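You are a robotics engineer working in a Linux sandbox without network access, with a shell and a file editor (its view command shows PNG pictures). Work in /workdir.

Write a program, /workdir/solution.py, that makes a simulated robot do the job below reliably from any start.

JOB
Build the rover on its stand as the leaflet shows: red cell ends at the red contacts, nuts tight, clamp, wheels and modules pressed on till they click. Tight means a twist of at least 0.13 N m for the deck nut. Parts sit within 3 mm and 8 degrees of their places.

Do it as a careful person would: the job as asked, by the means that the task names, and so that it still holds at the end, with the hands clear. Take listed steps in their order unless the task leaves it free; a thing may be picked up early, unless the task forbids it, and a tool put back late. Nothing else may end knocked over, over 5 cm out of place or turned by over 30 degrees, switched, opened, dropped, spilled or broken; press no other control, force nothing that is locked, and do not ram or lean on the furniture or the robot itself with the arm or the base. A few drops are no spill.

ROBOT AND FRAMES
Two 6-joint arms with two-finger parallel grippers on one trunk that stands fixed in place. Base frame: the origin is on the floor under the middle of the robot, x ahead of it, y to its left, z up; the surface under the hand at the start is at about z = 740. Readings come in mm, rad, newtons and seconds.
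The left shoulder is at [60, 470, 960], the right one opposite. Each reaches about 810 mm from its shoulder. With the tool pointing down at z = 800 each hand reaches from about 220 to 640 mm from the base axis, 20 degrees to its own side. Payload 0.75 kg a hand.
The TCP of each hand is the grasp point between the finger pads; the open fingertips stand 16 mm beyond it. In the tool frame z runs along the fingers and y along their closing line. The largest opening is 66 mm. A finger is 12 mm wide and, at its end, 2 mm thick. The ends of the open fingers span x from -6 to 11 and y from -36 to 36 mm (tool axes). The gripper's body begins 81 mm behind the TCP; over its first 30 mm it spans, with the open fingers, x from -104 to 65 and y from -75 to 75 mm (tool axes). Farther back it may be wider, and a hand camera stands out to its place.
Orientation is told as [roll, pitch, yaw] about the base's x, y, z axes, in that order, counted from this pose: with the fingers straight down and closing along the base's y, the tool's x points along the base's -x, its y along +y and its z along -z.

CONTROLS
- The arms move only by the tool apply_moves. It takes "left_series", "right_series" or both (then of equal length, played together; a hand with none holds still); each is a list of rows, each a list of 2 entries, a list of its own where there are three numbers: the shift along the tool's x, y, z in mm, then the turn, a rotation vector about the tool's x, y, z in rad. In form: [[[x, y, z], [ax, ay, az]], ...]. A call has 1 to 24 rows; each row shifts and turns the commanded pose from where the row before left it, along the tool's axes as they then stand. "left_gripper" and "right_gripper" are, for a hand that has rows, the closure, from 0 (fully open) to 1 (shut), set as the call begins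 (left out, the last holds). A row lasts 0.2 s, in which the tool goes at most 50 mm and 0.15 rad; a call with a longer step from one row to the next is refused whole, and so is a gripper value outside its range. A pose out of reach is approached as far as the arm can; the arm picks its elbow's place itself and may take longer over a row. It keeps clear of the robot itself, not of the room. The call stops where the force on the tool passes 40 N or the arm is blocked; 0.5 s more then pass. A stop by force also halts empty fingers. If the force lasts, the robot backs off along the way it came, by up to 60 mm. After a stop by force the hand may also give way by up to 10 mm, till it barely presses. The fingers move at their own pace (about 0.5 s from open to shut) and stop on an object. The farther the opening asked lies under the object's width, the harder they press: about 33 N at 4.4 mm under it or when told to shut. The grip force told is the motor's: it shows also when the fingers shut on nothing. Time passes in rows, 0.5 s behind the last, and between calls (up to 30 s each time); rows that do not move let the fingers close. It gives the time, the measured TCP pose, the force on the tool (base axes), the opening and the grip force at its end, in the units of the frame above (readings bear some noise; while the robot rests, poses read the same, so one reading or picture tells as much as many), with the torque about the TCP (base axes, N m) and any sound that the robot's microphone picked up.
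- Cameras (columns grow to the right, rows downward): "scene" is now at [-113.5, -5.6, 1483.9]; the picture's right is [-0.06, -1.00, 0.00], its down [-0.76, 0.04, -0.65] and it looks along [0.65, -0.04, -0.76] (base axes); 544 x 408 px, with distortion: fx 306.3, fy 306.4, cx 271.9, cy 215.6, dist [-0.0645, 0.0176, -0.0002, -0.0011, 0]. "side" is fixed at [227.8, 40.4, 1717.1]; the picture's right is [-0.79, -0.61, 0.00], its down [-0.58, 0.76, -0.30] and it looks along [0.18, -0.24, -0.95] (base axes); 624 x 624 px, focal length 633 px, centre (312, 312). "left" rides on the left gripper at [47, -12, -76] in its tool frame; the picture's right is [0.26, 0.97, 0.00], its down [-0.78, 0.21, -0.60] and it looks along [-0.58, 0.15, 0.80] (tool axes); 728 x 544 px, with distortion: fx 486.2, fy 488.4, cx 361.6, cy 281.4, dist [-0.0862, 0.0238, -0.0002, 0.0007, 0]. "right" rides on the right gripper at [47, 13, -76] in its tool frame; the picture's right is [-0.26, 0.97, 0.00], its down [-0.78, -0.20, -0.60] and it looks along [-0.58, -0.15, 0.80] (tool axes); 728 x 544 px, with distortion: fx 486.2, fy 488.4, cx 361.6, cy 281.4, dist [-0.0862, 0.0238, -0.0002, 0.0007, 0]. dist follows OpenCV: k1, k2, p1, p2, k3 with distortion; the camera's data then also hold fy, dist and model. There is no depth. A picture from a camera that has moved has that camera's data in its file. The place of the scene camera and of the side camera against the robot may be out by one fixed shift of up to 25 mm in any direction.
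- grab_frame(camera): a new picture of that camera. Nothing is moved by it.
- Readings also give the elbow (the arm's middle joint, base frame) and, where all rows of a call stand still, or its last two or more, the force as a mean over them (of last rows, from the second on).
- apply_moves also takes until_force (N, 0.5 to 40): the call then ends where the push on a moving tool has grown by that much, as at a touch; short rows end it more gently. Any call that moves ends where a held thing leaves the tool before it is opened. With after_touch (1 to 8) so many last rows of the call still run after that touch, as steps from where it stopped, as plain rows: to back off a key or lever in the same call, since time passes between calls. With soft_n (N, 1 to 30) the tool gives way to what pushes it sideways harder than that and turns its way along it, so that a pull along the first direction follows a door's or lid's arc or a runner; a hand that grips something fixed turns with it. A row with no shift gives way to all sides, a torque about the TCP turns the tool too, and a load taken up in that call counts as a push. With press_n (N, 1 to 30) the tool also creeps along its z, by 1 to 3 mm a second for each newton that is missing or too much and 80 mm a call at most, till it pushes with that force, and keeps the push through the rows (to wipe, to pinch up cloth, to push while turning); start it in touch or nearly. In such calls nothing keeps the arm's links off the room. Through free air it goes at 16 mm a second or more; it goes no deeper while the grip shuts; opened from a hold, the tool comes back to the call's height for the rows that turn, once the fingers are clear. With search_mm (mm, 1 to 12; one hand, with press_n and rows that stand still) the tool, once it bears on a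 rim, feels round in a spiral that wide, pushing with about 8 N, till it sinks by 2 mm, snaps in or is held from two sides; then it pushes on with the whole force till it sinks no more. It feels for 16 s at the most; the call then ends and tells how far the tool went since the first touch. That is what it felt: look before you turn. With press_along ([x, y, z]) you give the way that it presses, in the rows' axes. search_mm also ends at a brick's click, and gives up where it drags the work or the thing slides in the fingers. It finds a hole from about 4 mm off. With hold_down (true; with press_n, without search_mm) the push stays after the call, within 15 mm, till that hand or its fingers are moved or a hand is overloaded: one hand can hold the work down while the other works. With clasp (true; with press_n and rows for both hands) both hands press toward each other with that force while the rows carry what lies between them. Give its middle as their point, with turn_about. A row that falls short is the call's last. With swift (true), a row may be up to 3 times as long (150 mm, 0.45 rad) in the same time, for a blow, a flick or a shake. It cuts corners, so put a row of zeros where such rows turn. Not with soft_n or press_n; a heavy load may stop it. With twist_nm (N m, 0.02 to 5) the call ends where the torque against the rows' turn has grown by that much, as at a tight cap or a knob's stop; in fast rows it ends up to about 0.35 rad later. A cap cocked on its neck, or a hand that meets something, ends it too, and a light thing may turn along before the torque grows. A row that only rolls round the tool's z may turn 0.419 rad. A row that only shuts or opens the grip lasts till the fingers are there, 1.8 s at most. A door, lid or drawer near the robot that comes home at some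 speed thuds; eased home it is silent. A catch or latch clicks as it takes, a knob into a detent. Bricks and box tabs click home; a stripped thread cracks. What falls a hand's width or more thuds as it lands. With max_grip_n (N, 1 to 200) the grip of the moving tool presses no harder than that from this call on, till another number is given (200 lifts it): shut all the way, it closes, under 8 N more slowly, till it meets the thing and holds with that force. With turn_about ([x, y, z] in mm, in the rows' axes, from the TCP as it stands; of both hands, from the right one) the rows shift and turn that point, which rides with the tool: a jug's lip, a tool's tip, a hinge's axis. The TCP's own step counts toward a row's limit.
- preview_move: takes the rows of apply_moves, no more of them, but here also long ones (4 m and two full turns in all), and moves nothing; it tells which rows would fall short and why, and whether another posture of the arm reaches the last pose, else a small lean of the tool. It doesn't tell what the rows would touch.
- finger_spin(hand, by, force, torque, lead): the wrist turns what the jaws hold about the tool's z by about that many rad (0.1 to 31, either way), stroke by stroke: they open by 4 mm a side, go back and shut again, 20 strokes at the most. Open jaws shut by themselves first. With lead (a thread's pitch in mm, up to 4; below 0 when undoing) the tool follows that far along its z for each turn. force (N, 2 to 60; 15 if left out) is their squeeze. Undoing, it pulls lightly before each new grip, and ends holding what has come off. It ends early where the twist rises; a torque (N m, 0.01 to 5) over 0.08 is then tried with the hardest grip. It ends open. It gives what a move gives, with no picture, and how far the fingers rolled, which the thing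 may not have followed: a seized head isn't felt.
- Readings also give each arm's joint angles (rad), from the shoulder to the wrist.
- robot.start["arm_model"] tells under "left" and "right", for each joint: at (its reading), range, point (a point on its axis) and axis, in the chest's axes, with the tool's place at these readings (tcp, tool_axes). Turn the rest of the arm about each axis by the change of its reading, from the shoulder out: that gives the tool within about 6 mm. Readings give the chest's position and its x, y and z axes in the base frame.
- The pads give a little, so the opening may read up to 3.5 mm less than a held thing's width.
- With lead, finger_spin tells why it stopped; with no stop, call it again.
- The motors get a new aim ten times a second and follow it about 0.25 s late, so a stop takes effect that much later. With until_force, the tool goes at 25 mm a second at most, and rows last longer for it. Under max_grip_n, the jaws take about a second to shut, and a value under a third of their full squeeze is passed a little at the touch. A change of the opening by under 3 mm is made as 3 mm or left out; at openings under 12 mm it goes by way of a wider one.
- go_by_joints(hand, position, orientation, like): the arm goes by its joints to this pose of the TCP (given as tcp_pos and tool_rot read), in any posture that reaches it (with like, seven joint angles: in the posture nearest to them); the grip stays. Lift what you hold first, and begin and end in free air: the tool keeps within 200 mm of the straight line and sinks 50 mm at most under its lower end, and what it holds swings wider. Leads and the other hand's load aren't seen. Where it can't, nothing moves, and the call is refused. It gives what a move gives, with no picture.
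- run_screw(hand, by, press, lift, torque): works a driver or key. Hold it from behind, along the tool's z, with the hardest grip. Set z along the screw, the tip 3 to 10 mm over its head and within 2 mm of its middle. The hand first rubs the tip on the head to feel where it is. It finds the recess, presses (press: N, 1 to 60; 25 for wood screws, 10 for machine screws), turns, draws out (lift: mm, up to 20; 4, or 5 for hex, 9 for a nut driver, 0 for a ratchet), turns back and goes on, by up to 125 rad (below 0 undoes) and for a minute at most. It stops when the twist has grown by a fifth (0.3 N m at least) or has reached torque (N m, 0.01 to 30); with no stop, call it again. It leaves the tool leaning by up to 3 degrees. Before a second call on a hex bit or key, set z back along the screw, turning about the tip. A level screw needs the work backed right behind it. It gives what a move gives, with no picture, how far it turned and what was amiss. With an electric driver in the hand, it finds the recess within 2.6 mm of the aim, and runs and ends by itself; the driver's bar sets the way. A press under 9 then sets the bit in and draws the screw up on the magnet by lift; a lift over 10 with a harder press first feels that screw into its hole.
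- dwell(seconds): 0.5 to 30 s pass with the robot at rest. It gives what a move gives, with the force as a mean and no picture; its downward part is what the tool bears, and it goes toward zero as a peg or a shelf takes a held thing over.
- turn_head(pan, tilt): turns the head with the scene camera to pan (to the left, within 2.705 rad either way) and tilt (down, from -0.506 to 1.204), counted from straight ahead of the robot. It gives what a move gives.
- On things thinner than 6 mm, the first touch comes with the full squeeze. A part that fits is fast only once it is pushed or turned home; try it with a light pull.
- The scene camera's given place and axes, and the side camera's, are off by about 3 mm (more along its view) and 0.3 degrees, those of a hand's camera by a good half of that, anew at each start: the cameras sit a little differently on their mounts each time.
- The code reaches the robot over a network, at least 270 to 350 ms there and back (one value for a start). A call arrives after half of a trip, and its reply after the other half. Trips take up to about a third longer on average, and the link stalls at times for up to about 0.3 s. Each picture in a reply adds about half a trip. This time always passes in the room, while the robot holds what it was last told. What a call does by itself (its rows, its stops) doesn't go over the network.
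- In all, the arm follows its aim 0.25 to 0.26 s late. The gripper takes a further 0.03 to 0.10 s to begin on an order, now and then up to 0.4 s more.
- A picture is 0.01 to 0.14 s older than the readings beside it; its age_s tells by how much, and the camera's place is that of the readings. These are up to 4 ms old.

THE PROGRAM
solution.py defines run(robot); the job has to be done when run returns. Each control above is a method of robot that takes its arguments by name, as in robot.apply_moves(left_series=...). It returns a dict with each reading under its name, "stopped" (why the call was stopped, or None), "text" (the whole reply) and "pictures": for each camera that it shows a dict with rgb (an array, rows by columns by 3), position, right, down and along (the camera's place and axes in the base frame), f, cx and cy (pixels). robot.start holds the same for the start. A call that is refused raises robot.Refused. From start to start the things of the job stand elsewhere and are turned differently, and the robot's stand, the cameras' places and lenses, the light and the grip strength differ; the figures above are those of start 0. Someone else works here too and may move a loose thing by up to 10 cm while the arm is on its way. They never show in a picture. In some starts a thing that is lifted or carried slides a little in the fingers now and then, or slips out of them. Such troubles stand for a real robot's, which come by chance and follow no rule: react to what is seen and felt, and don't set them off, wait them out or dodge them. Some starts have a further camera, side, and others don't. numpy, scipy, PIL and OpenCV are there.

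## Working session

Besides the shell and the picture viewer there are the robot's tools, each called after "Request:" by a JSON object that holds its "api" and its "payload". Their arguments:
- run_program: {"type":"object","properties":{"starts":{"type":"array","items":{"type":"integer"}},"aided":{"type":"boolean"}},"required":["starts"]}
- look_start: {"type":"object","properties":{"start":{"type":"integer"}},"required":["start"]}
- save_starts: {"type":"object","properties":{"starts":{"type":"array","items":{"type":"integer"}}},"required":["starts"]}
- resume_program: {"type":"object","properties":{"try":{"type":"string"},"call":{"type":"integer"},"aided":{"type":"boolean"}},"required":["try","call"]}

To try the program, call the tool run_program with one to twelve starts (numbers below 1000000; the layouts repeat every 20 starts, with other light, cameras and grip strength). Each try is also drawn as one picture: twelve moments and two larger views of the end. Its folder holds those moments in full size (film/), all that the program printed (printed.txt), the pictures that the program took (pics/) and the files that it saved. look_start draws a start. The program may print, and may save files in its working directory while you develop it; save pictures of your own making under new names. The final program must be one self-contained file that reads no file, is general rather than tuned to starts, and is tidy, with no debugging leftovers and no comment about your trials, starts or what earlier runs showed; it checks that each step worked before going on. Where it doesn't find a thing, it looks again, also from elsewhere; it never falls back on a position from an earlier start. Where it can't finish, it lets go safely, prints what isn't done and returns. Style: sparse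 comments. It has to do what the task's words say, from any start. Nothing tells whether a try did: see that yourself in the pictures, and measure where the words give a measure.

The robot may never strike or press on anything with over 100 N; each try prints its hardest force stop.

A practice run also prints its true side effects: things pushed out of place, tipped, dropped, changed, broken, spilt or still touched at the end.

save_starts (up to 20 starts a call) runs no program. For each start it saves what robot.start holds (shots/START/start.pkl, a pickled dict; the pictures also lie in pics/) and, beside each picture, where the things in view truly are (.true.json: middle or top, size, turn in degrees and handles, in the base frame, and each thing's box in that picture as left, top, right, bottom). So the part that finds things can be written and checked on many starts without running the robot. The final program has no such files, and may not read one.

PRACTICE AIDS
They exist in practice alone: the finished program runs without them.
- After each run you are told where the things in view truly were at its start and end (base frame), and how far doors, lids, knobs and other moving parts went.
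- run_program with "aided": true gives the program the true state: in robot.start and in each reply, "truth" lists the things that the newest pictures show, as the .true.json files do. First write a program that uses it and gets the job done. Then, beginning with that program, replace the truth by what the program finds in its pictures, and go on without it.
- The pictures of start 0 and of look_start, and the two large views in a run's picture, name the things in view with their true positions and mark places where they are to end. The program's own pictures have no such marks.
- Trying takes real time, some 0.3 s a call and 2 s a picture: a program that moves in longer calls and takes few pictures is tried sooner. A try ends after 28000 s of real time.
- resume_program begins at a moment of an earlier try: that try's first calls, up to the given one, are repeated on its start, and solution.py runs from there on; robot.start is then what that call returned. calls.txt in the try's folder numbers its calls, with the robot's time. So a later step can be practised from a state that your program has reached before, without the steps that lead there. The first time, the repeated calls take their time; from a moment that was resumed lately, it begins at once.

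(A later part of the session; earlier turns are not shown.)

```bash
cd /workdir && df -h . | tail -1 && ls && wc -l src/*.py && cat exp/cfg.json
```

```text
/dev/vda        252G   48G   34G  59% /
__pycache__
ba.py
build.py
cal.py
exp
final.py
final_v1.py
lib.py
models.py
mont.py
o.sh
parts.py
pics
py
runs
shots
show.py
solution.py
src
src_026
src_030
src_031pre
src_034
src_035
src_036
src_037
start0
sub.py
tmp
   138 src/a_geom.py
   153 src/b_shape.py
   243 src/c_vision.py
   247 src/d_arm.py
   173 src/e_kit.py
   325 src/f_world.py
   280 src/g_plan.py
   219 src/h_bench.py
   299 src/i_work.py
   488 src/j_build.py
    12 src/k_run.py
  2577 total
{"balk": {"711": ["clamp", 2], "716": ["cell", 5], "706": ["cell", 6], "703": ["clamp", 2]}}
```

```bash
cd /workdir && cat src/k_run.py
```

```text
def run(robot):
    builder = Builder(Rig(robot))
    try:
        builder.build()
    except Trouble as why:
        print(f'Giving up: {why}.')
    finally:
        builder.finish()
    left = [seat.kind.name for seat in builder.seats if not seat.done]
    print('Not fitted: ' + ', '.join(left) + '.' if left else 'The rover is built.')
```

```bash
cd /workdir && cat src/j_build.py
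```

```text
# ---------------------------------------------------------------- fitting parts

PAD = np.array([PAD_X, 0, 13])


def stray(hand, tool):
    """How far the finger pads are from where a tool pose puts them."""
    return apply(hand.tool(), PAD) - apply(tool, PAD)


class Fitter(Handler):
    """Puts parts into their seats."""

    def __init__(self, rig):
        super().__init__(rig)
        self.planned, self.heard = ORIGIN, 0

    def goal(self, seat):
        return (seat.host.part if seat.host else self.chassis).T @ shifted(seat.T, seat.proud * EZ)

    def sense(self, hand, seat):
        """One look at a seat and at the held part."""
        view = self.look(hand)
        if view.amiss:
            raise Stopped('the rover is not seen on its stand')
        if seat.mark and not seat.part:
            goal, others = self.goal(seat), self.bodies(self.chassis, seat.host and seat.host.part)
            fit = Fit(seat.mark, goal, world_spread(goal, [.5, .5, .1], .001), [view], others, worth=40)
            note('mark', fit.count, '%.2f' % fit.share, fit.T[:3, 3] - goal[:3, 3])
            if fit.count > 12 and fit.share > .3:
                seat.T = seat.T @ pose(change(goal, fit.T)[:3])
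        if seat.kind is NUT and not seat.part:
            off, contrast = bright_spot(view, self.goal(seat)[:3, 3] * [1, 1, 0] + STUD_TOP * EZ, 1.5, 3.3)
            view.stud_seen = contrast > (.55 if hand.load else .3)
            note('spot', '%.2f' % contrast, off)
            seat.T = seat.T @ pose(off * view.stud_seen)
        if hand.load:
            self.feel_load(hand, view)
        return view

    def over(self, hand, seat, height, aside=0.):
        """The tool pose that holds the part over its seat."""
        goal = seat.kind.nearest(self.goal(seat), self.planned)
        return shifted(goal, seat.way * height + aside) @ inv(hand.grip)

    def tip(self, hand, seat):
        """The held part's tip in the tool's frame, its height over its place, and how far aside it is."""
        goal = seat.kind.nearest(self.goal(seat), hand.held)
        tip = -seat.tip * seat.way @ goal[:3, :3]
        off = apply(hand.held, tip) - apply(goal, tip)
        return apply(hand.grip, tip), off @ seat.way, off - seat.way * (off @ seat.way)

    def line_up(self, hand, seat, height, aside=0., free=True, force=0 * EZ):
        size = seat.kind.size
        self.steer(hand, self.over(hand, seat, height, aside), self.tip(hand, seat)[0], seat.way,
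                   (.6 * size, 3 if seat.kind.round else size), free, force)
        note('  to %.1f' % height, '%.1f' % norm(force), '%.2f' % self.tip(hand, seat)[1], self.tip(hand, seat)[2], hand.arm.force)
        return self.tip(hand, seat)[1]

    def resistance(self, hand, seat):
        return hand.base[:3, :3] @ hand.arm.force @ seat.way

    def rub(self, hand, seat, height, k, push):
        """Pushes the held part on toward a height, at the k-th point of a spiral round its place."""
        u = unit(np.cross(seat.way, EX))
        aside = (u * np.cos(2.4 * k) + np.cross(seat.way, u) * np.sin(2.4 * k)) * .45 * np.sqrt(k)
        force = unit(aside - self.tip(hand, seat)[2]) * min(k / 2, 1.5) - seat.way * push
        return self.line_up(hand, seat, height, aside, False, force)

    def enter(self, hand, seat):
        """Brings the held part past the rims of its seat, feeling round where it lands on one."""
        for over in (4, 1.7, -.5, -3):
            height = self.line_up(hand, seat, max(seat.entry + over, -.3), free=over > 1)
            if height > seat.entry + max(over, 1) + 2.5 and self.resistance(hand, seat) > 5:
                return False
        k = 0
        for _ in range(26):
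            if height < seat.inside or k > 17:
                break
            target = min(height, seat.entry + 1.5) - (1.5 if k else 2)
            before, height = height, self.rub(hand, seat, target, k, min(k / 2, 1.5))
            if before - height < .9:
                k += 1
                if k % 6 == 0:
                    self.sense(hand, seat)
                    height = self.tip(hand, seat)[1]
        return height < seat.inside

    def land_nut(self, hand, seat):
        """Lowers a nut over the tip of its stud, till the tip shows in its hole or rubbing sinks it no farther."""
        for height in (5.5, 3.2, 3.2, 3.2):
            if self.line_up(hand, seat, height) < 4.3 and norm(self.tip(hand, seat)[2]) < .7:
                break
        height, k = self.line_up(hand, seat, .8, free=False), 0
        for _ in range(18):
            push = 1.5 * (self.resistance(hand, seat) < 4)
            before, height = height, self.rub(hand, seat, max(min(height, 1.5) - 1.2, -2.2), k, push)
            if before - height < .4:
                k += 1
                seen = height < 1.2 and k % 2 and self.sense(hand, seat).stud_seen
                _, height, aside = self.tip(hand, seat)
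                if seen and height < .9 and norm(aside) < 1.6 or k > 7 and height < .4:
                    note('seated', seen, self.tip(hand, seat)[1:], hand.arm.force)
                    return True
        return False

    def latched(self):
        return self.rig.catches[self.heard:][-1:] == [1]

    def home(self, hand, seat, slack):
        return self.latched() if seat.clicks else seat.kind is not NUT and self.tip(hand, seat)[1] < slack

    def drive(self, hand, seat):
        """Pushes an entered part on, harder and harder, till it is home or goes no farther."""
        _, height, aside = self.tip(hand, seat)
        force, push = 0., seat.slant - seat.way
        if height > 14:
            self.glide(hand, self.over(hand, seat, 7), 6., False)
            height = self.tip(hand, seat)[1]
        while force < 2 * seat.push and height > -7 and norm(self.tip(hand, seat)[2]) < 5:
            if self.home(hand, seat, .8) or force and self.resistance(hand, seat) > seat.push:
                break
            before, advance = height, np.clip(height + .3, 1, 3)
            try:
                height = self.line_up(hand, seat, height - advance, aside / 2, False, force * push)
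            except Stopped:
                break
            if before - height < .3 * advance or height < 0:
                force += max(1.5, seat.push / 7)
        hand.arm.ease(5 * self.latched() * push @ hand.base[:3, :3])
        if not self.latched():
            self.sense(hand, seat)
        note('seated', self.latched(), self.tip(hand, seat)[1:], hand.arm.force)
        return self.home(hand, seat, 1.7)

    def withdraw(self, hand, seat, height):
        """Draws the held part back, by 3 mm at least, to a height over where it may first touch."""
        distance = max(seat.entry + height - self.tip(hand, seat)[1], 3)
        self.glide(hand, shifted(hand.tool(), seat.way * distance), 6., False)
        if hand.arm.astray and height > 5:
            hand.arm.resume()

    def settle_in(self, hand, seat, slack):
        if seat.kind is NUT:
            return self.land_nut(hand, seat)
        for _ in range(2 * self.enter(hand, seat)):
            if self.tip(hand, seat)[1] < seat.inside + 2 and self.drive(hand, seat):
                return True
        return self.home(hand, seat, slack) or self.tip(hand, seat)[1] < seat.inside

    def insert(self, hand, seat):
        """Puts the held part into its seat, trying anew while it lands on a rim; False if it is still out."""
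        nut, width = seat.kind is NUT, hand.pinch[1]
        for k in range(3):
            if nut or not k:
                self.go(hand, self.over(hand, seat, seat.entry + 24) @ pose([-12 * nut, 0, 0]), 35.)
                self.sense(hand, seat)
                tool = self.over(hand, seat, 0)[None]
                if strain(hand, tool, -.02)[0] == np.inf or crowding(self.relief(), tool, width, width)[0] > 3:
                    note('awkward', strain(hand, tool, -.02), crowding(self.relief(), tool, width, width))
                    return False
                self.glide(hand, self.over(hand, seat, seat.entry + 10))
                self.line_up(hand, seat, seat.entry + 6.5)
            self.sense(hand, seat)
            if self.settle_in(hand, seat, 2.5 * (k == 2)):
                return True
            self.withdraw(hand, seat, 18 if k == 2 or nut else 6.5)
        return False

    def leave(self, hand, seat):
        """Lets go of a part in its seat; tells whether it is home."""
        seat.part, hand.load.seat = hand.load, seat
        self.release(hand)
        height = self.recheck(hand, seat)
        return self.latched() if seat.clicks else height < 2.2 and seat.kind is not NUT

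    def press(self, seat):
        """Presses a part that lies in its seat on."""
        hand, g = self.hold_in_place(seat.part, 20 * seat.way)
        self.planned = seat.part.T
        self.take_up(hand, seat.part, g)
        self.drive(hand, seat)
        return self.leave(hand, seat)

    def inspect(self, hand, seat):
        """How far a part that was let go stands out of its seat; None if it isn't seen in it."""
        view, kind, part = self.sense(hand, seat), seat.kind, seat.part
        goal = kind.nearest(self.goal(seat), part.T)
        others = self.finder.fixed + self.bodies(part)
        fits = [Fit(kind.shape, T, world_spread(T, shift, turn), [view], others)
                for T, shift, turn in ((goal, [.5, .5, .3], .01), (part.T, 2., .06))]
        note('inspect', *[(f.count, round(f.share, 2), change(goal, f.T) * [1, 1, 1, 1e3, 1e3, 1e3]) for f in fits])
        fit = fits[0 if self.latched() else int(fits[1].score > 1.3 * fits[0].score + 5)]
        part.T, height = fit.T, (fit.T - goal)[:3, 3] @ seat.way
        distance, turn = kind.off(fit.T, shifted(goal, seat.way * np.clip(height, 0, seat.inside)))
        return height if self.latched() or fit.share > .18 and distance < 2.5 and turn < .12 else None

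    def recheck(self, hand, seat):
        """Inspects a seat, if need be from other sides too; empties it if its part is not seen in it."""
        part = seat.part
        for k in range(3):
            if k:
                hand = self.turn_to(self.goal(seat)[:3, 3], 170, along=unit(rz(2.5 * k) @ [.35, 0, -1] - seat.way))
            if (height := self.inspect(hand, seat)) is not None:
                return height
        seat.empty()
        part.seat = None
        self.lose(part)

    def lead_in(self, hand, tools, grip):
        """Grips a nut whose thread may not have taken, and turns it along tool poses without letting it rise."""
        hand.arm.ease()
        hand.arm.open_to(0, 5, max_grip_n=grip)
        note('  closed', stray(hand, tools[0]))
        push = 2.
        for tool in tools[1:] @ pose(stray(hand, tools[0]) @ tools[0][:3, :3] * [1, 0, 1]):
            for _ in range(3):
                self.steer(hand, shifted(tool, -.7 * EZ), PAD, EZ, (10, 25), False, -push * EZ)
                risen = stray(hand, tool)[2]
                note('  pressed', stray(hand, tool), '%.1f' % push, hand.arm.force)
                if not -1.3 < risen < .7:
                    push = np.clip(push + risen, 1, 7)
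                if risen < .7:
                    break
        hand.arm.ease()

    def stroke(self, hand, tools, grip, led=0):
        """Turns a nut along tool poses, the first ones led, and goes back; tells the twist that the wrist has felt."""
        arm = hand.arm
        for _ in range(4):
            if norm(stray(hand, tools[0])) > 1.1:
                self.steer(hand, tools[0], PAD)
        if led:
            self.lead_in(hand, tools[:1 + led], grip)
        path = [hand.joints(T) for T in tools]
        arm.slide(path[1 + led:], 10., wait=5 * (not led), width=0, max_grip_n=grip)
        twist, held = arm.torque[5] / tools[0][2, 2], norm(stray(hand, tools[-1])) < 6 and 18.5 < arm.width < 24
        note('stroke', len(tools) - 1, grip, stray(hand, tools[-1]), 'twist %.3f w %.1f' % (twist, arm.width), arm.force)
        if not held:
            arm.open_to(34)
            raise Stopped('the fingers came off the nut')
        arm.slide(path[-2::-1], 10., wait=3, width=29)
        return twist

    def screw_down(self, seat):
        """Runs a nut down with a light grip. Then tightens it in short strokes, till a firm grip slips on it."""
        part = seat.part
        hand, tools = plan_stroke(self.hands, self.relief(part), self.goal(seat)[:3, 3] - seat.proud * EZ)
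        note('stroke plan', hand.arm.name, len(tools), tools[0][:3, 2])
        self.use(hand)
        self.gauge(hand, seat, tools[[min(len(tools) - 1, 20), 0]])
        placed = pose(self.goal(seat)[:3, 3] - seat.proud * EZ) @ tools
        hand.arm.open_to(29, 1)
        self.glide(hand, shifted(placed[0], (seat.proud + 7) * EZ))
        self.glide(hand, shifted(placed[0], seat.proud * EZ), 5.)
        while seat.proud > .25:
            heights = [h for h in seat.proud - LEAD * STRIDE * np.arange(len(tools)) if h > .2]
            path = np.array([shifted(T, EZ * max(h - 1, 0)) for T, h in zip(placed, heights)])
            seat.idle.append(self.stroke(hand, path, 8, 20 * (len(seat.idle) < 3)))
            seat.proud, part.T = heights[-1], self.goal(seat)
        tight, twists = False, []
        while not tight and len(twists) < 30:
            grip = min(max(25, 17 + len(twists)), 32)
            twists.append(self.stroke(hand, placed[:5], grip) - min(np.median(seat.idle), .03))
            tight = len(twists) > 7 and sorted(twists)[-4] > TIGHT * 1.1
        seat.proud, part.T = 0., self.goal(seat)
        self.back_off(hand, 35)
        self.gauge(hand, seat, tools[[0, min(len(tools) - 1, 20)]])
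        return tight and not seat.proud

    def gauge(self, hand, seat, tools):
        """Sees from two sides that a nut is on its stud, where it is, and whether it is as high as reckoned."""
        views = []
        hand.arm.open_to(WIDEST, 1)
        for tool in tools:
            self.go(hand, pose(self.goal(seat)[:3, 3] + 30 * EZ) @ tool)
            views.append(self.look(hand))
        goal, others = self.goal(seat), self.finder.fixed + self.bodies(seat.part)
        fit = Fit(NUT.shape, goal, world_spread(goal, [1.2, 1.2, 2.5], .01), views, others)
        off = change(goal, fit.T)[:3]
        note('gauge', fit.count, '%.2f' % fit.share, fit.T[:3, 3] - goal[:3, 3])
        if fit.share < .2:
            self.recheck(hand, seat)
            raise Moved('the nut was not seen from there')
        seat.T = seat.T @ pose(off * [1, 1, 0])
        if abs(off[2]) > 1.4:
            seat.proud = float(np.clip(seat.proud + off[2] - .3, 0, THREAD))


# ---------------------------------------------------------------- the job

SPAN, LEFT_OFF = 675., 36.


class Builder(Fitter):
    def __init__(self, rig):
        super().__init__(rig)
        self.seats, self.stuck, self.balked = seats(), False, None

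    def see_face(self, wheel):
        """A wheel's hub can only be told from its cap in a view from the side."""
        centre, axis = wheel.T[:3, 3], wheel.T[:3, 2]
        if all(abs(unit(v.T[:3, 3] - centre) @ axis) < .5 or norm(v.T[:3, 3] - centre) > 260 for v in wheel.views):
            view = self.look(self.turn_to(centre, 190, along=unit(-axis * np.sign(axis @ centre) - EZ)))
            if not self.review(wheel, view):
                self.lose(wheel, [view])

    def recover(self, seat):
        """Frees a hand that was stopped; puts back what it holds, or looks for what it has lost."""
        hand, part, self.stuck = self.active, self.active.load, False
        if part and not part.seat and hand.arm.width > hand.pinch[1] - 6:
            near = False
            if seat and seat.kind is part.kind:
                _, height, aside = self.tip(hand, seat)
                near = height < seat.entry + 10 and norm(aside) < 8
            if near and self.home(hand, seat, 2.5):
                seat.done = self.leave(hand, seat)
                return
            try:
                self.withdraw(hand, seat, 18) if near else self.glide(hand, shifted(hand.tool(), 25 * EZ), 8., False)
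            except Stopped:
                print(f'The {part.kind.name} is caught.')
            else:
                return self.put_back(hand)
        if part:
            part.T, hand.load = hand.held, None
        hand.arm.open_to(max(hand.arm.width, 20) + 6)
        self.back_off(hand, 30)
        if part and not part.seat:
            self.lose(part)

    def persist(self, step_, done, seat=None, tries=12):
        """Takes a step again and again, recovering from its troubles, till it is done."""
        self.shunned, self.heard = [], len(self.rig.catches)
        for _ in range(tries):
            try:
                if self.stuck:
                    self.recover(seat)
                if not done():
                    step_()
            except (Trouble, ValueError, cv2.error) as why:
                print(f'Once more: {why}.')
                note('TROUBLE', why, '' if isinstance(why, Trouble) else traceback.format_exc())
                self.stuck = isinstance(why, Stopped) or bool(self.active.load)
            if done() and not self.stuck:
                return True
        return False

    def choose(self, seat):
        """The nearest part that can be brought to a seat, and the plan for it.

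        If there is none, it clears the way or looks again; the next time, it draws the station nearer.
        """
        goal, lift = self.goal(seat), seat.way * (seat.entry + 24)
        if all(p.seat for p in self.parts if p.kind is seat.kind):
            self.survey(seat.kind)
        loose = sorted([p for p in self.parts if not p.seat], key=lambda p: norm(p.T[:3, 3] - goal[:3, 3]))
        spares = [p for p in loose if p.kind is seat.kind]
        if not spares:
            raise Trouble(f'no {seat.kind.name} is to be seen')
        for part in spares:
            if part.kind is WHEEL:
                self.see_face(part)
            if move := self.plan(part, goal, lift):
                return part, move
        for part, other in itertools.product(spares, loose):
            near = min(norm(other.T[:3, 3] - T[:3, 3]) for T in (part.T, goal)) < other.kind.size + 80
            if other is not part and near and self.plan(part, goal, lift, other):
                self.park(other)
                raise Moved(f'the {other.kind.name} was in the way')
        if self.balked is seat and self.may_draw_near():
            nearer = self.hands[0].shoulder[0] + 50
            self.draw_near(lambda: nearer - self.hands[0].shoulder[0])
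        else:
            self.balked = seat
            self.parts.remove(spares[0])
            self.search_near(seat.kind, spares[0].T[:3, 3])
        raise Moved(f'no grasp was found for the {seat.kind.name}')

    def bring(self, seat):
        """Moves a part one step on toward a seat; tells whether it is then home."""
        if seat.kind is NUT:
            self.sense(self.turn_to(self.goal(seat)[:3, 3], 140), seat)
        part, move = self.choose(seat)
        hand, self.planned = move.hand, move.end
        self.pick(part, move)
        if not move.final:
            self.set_down(hand, move.end)
        elif self.insert(hand, seat):
            return self.leave(hand, seat)
        else:
            self.shunned.append(move.start @ grasps_of(part.kind).poses[move.grasp])
            self.put_back(hand)
        return False

    def advance(self, seat):
        seat.done = (self.bring if not seat.part else self.screw_down if seat.kind is NUT else self.press)(seat)

    def fill(self, seat):
        if not self.persist(lambda: self.advance(seat), lambda: seat.done, seat):
            raise Trouble(f'the {seat.kind.name} could not be fitted')
        note('DONE', seat.kind.name)
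        if seat.kind is DECK:
            self.cover_chassis(seat)
        self.finder.ground = Relief([(MAT, ORIGIN)] + self.bodies(*[p for p in self.parts if not p.seat]))

    def cover_chassis(self, seat):
        """From now on the rover is followed by its deck."""
        deck = self.top = seat.part
        level = pose([*deck.T[:2, 3], seat.T[2, 3]], rz(heading(deck.T[:, 0])))
        self.shift_rover(level @ inv(self.goal(seat)))
        deck.T = level

    def audit(self):
        """While more catches were heard to let go than to take again, presses the clicked parts on once more."""
        clicked = [seat for seat in self.seats if seat.clicks and seat.done]
        for seat in clicked[::-1]:
            self.persist(lambda: self.press(seat), lambda: sum(self.rig.catches) >= len(clicked), seat, 1)

    def overreach(self):
        """How far the station has to come nearer till the arms reach all over the chassis with ease."""
        far = np.array([(*at, 0) for at in STUDS[:2]] + [(60, 40, 0), (60, -40, 0)])
        for d in range(0, 100, 4):
            if np.min([norm((far - d * EX - hand.shoulder)[:, :2]) for hand in self.hands], 0).max() < SPAN - 10 * (d > 0):
                break
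        return d

    def may_draw_near(self):
        """The station is pulled by a bare stud; it has to stay on the table and off the robot."""
        bare = not any(part.seat for part in self.parts if part.kind is SPACER)
        return bare and self.offset() < 70 and self.hands[0].shoulder[0] < -335

    def draw_near(self, lack):
        """Clears the strip before the station, pulls it nearer by lack(), and looks for the loose parts anew."""
        def pull():
            for part in self.parts:
                P = apply(part.T, part.kind.shape.hull)
                if P[:, 0].min() < MAT_X[0] + 3 and np.abs(P[:, 1]).min() < MAT_Y + 15:
                    return self.park(part)
            self.haul(lack())
        self.persist(pull, lambda: lack() < 10)
        self.parts = [part for part in self.parts if part.seat]
        self.survey()

    def offset(self):
        """How far the ends of the station are from where they stood."""
        ends = np.array([(0, MAT_Y * side, 0) for side in BOTH])
        return norm(apply(self.active.drift(), ends) - ends).max()

    def build(self):
        """Fills the seats in order; one that has lost its part meanwhile is filled again."""
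        self.begin()
        if self.overreach():
            self.draw_near(self.overreach)
        for _ in range(len(self.seats) + 5):
            for seat in [seat for seat in self.seats if not seat.done][:1]:
                self.fill(seat)
                self.audit()

    def finish(self):
        """Lays down what is still held, puts the station back and takes the hands away."""
        if self.active:
            self.persist(lambda: None, lambda: True, tries=3)
        if all(hand.anchor for hand in self.hands) and self.active:
            self.persist(self.push_back, lambda: self.offset() < LEFT_OFF, tries=4)
        for hand in self.hands * 2:
            with suppress(Trouble):
                if norm(hand.tool()[:3, 3] - hand.tool(hand.idle)[:3, 3]) > 40:
                    self.rest(hand)


def seats():
    """The places of all parts, in the leaflet's order."""
    shaft = Shape(rod((0, 0), (-2.3, 9.5), 3, WHITE) + rod((0, 0), (8.2, 15.5), 4.9, YELLOW), bevel=.8)
    motors = [Seat(MOTOR, pose([44, 40 * s, 35.1], rx(PI * (s > 0))), 13, 11, 8, inside=3.) for s in BOTH]
    clamp = Seat(CLAMP, pose([44.05, 0, 51.1]), 6.5, 5, 32)
    wheels = [Seat(WHEEL, pose([0, -25.5, 0], rx(-PI / 2)), 10.3, 8, 30, motor, shaft, s * EY, -.3 * EZ)
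              for s, motor in zip(BOTH, motors)]
    cells = [Seat(CELL, pose([x, 0, 33.1], rx(-red * PI / 2)), 15, 9, 9) for x, red in CELL_SEATS.items()]
    spacers = [Seat(SPACER, pose([*at, 41.1]), 42.5, 17, 5, mark=Shape(stud((0, 0), 41.1))) for at in STUDS]
    deck = Seat(DECK, pose([0, 0, 60.5]), 8.2, 2, 8)
    nuts = [Seat(NUT, pose([*at, 68.9]), 1.5, 8, 3, inside=.9) for at in STUDS]
    modules = [Seat(kind, pose(at), entry, at[2], 32, deck, slant=.25 * EX * (kind is RANGE)) for kind, at, entry in (
        (CONTROLLER, (43, 0, 13.5), 4.4), (DRIVER, (-9, 33, 13.5), 4.4), (SOUNDER, (-9, -34, 11.5), 5),
        (RANGE, (-57.6, 0, 25), 5.9))]
    return [*motors, clamp, *wheels, *cells, *spacers, deck, *nuts, *modules]
```

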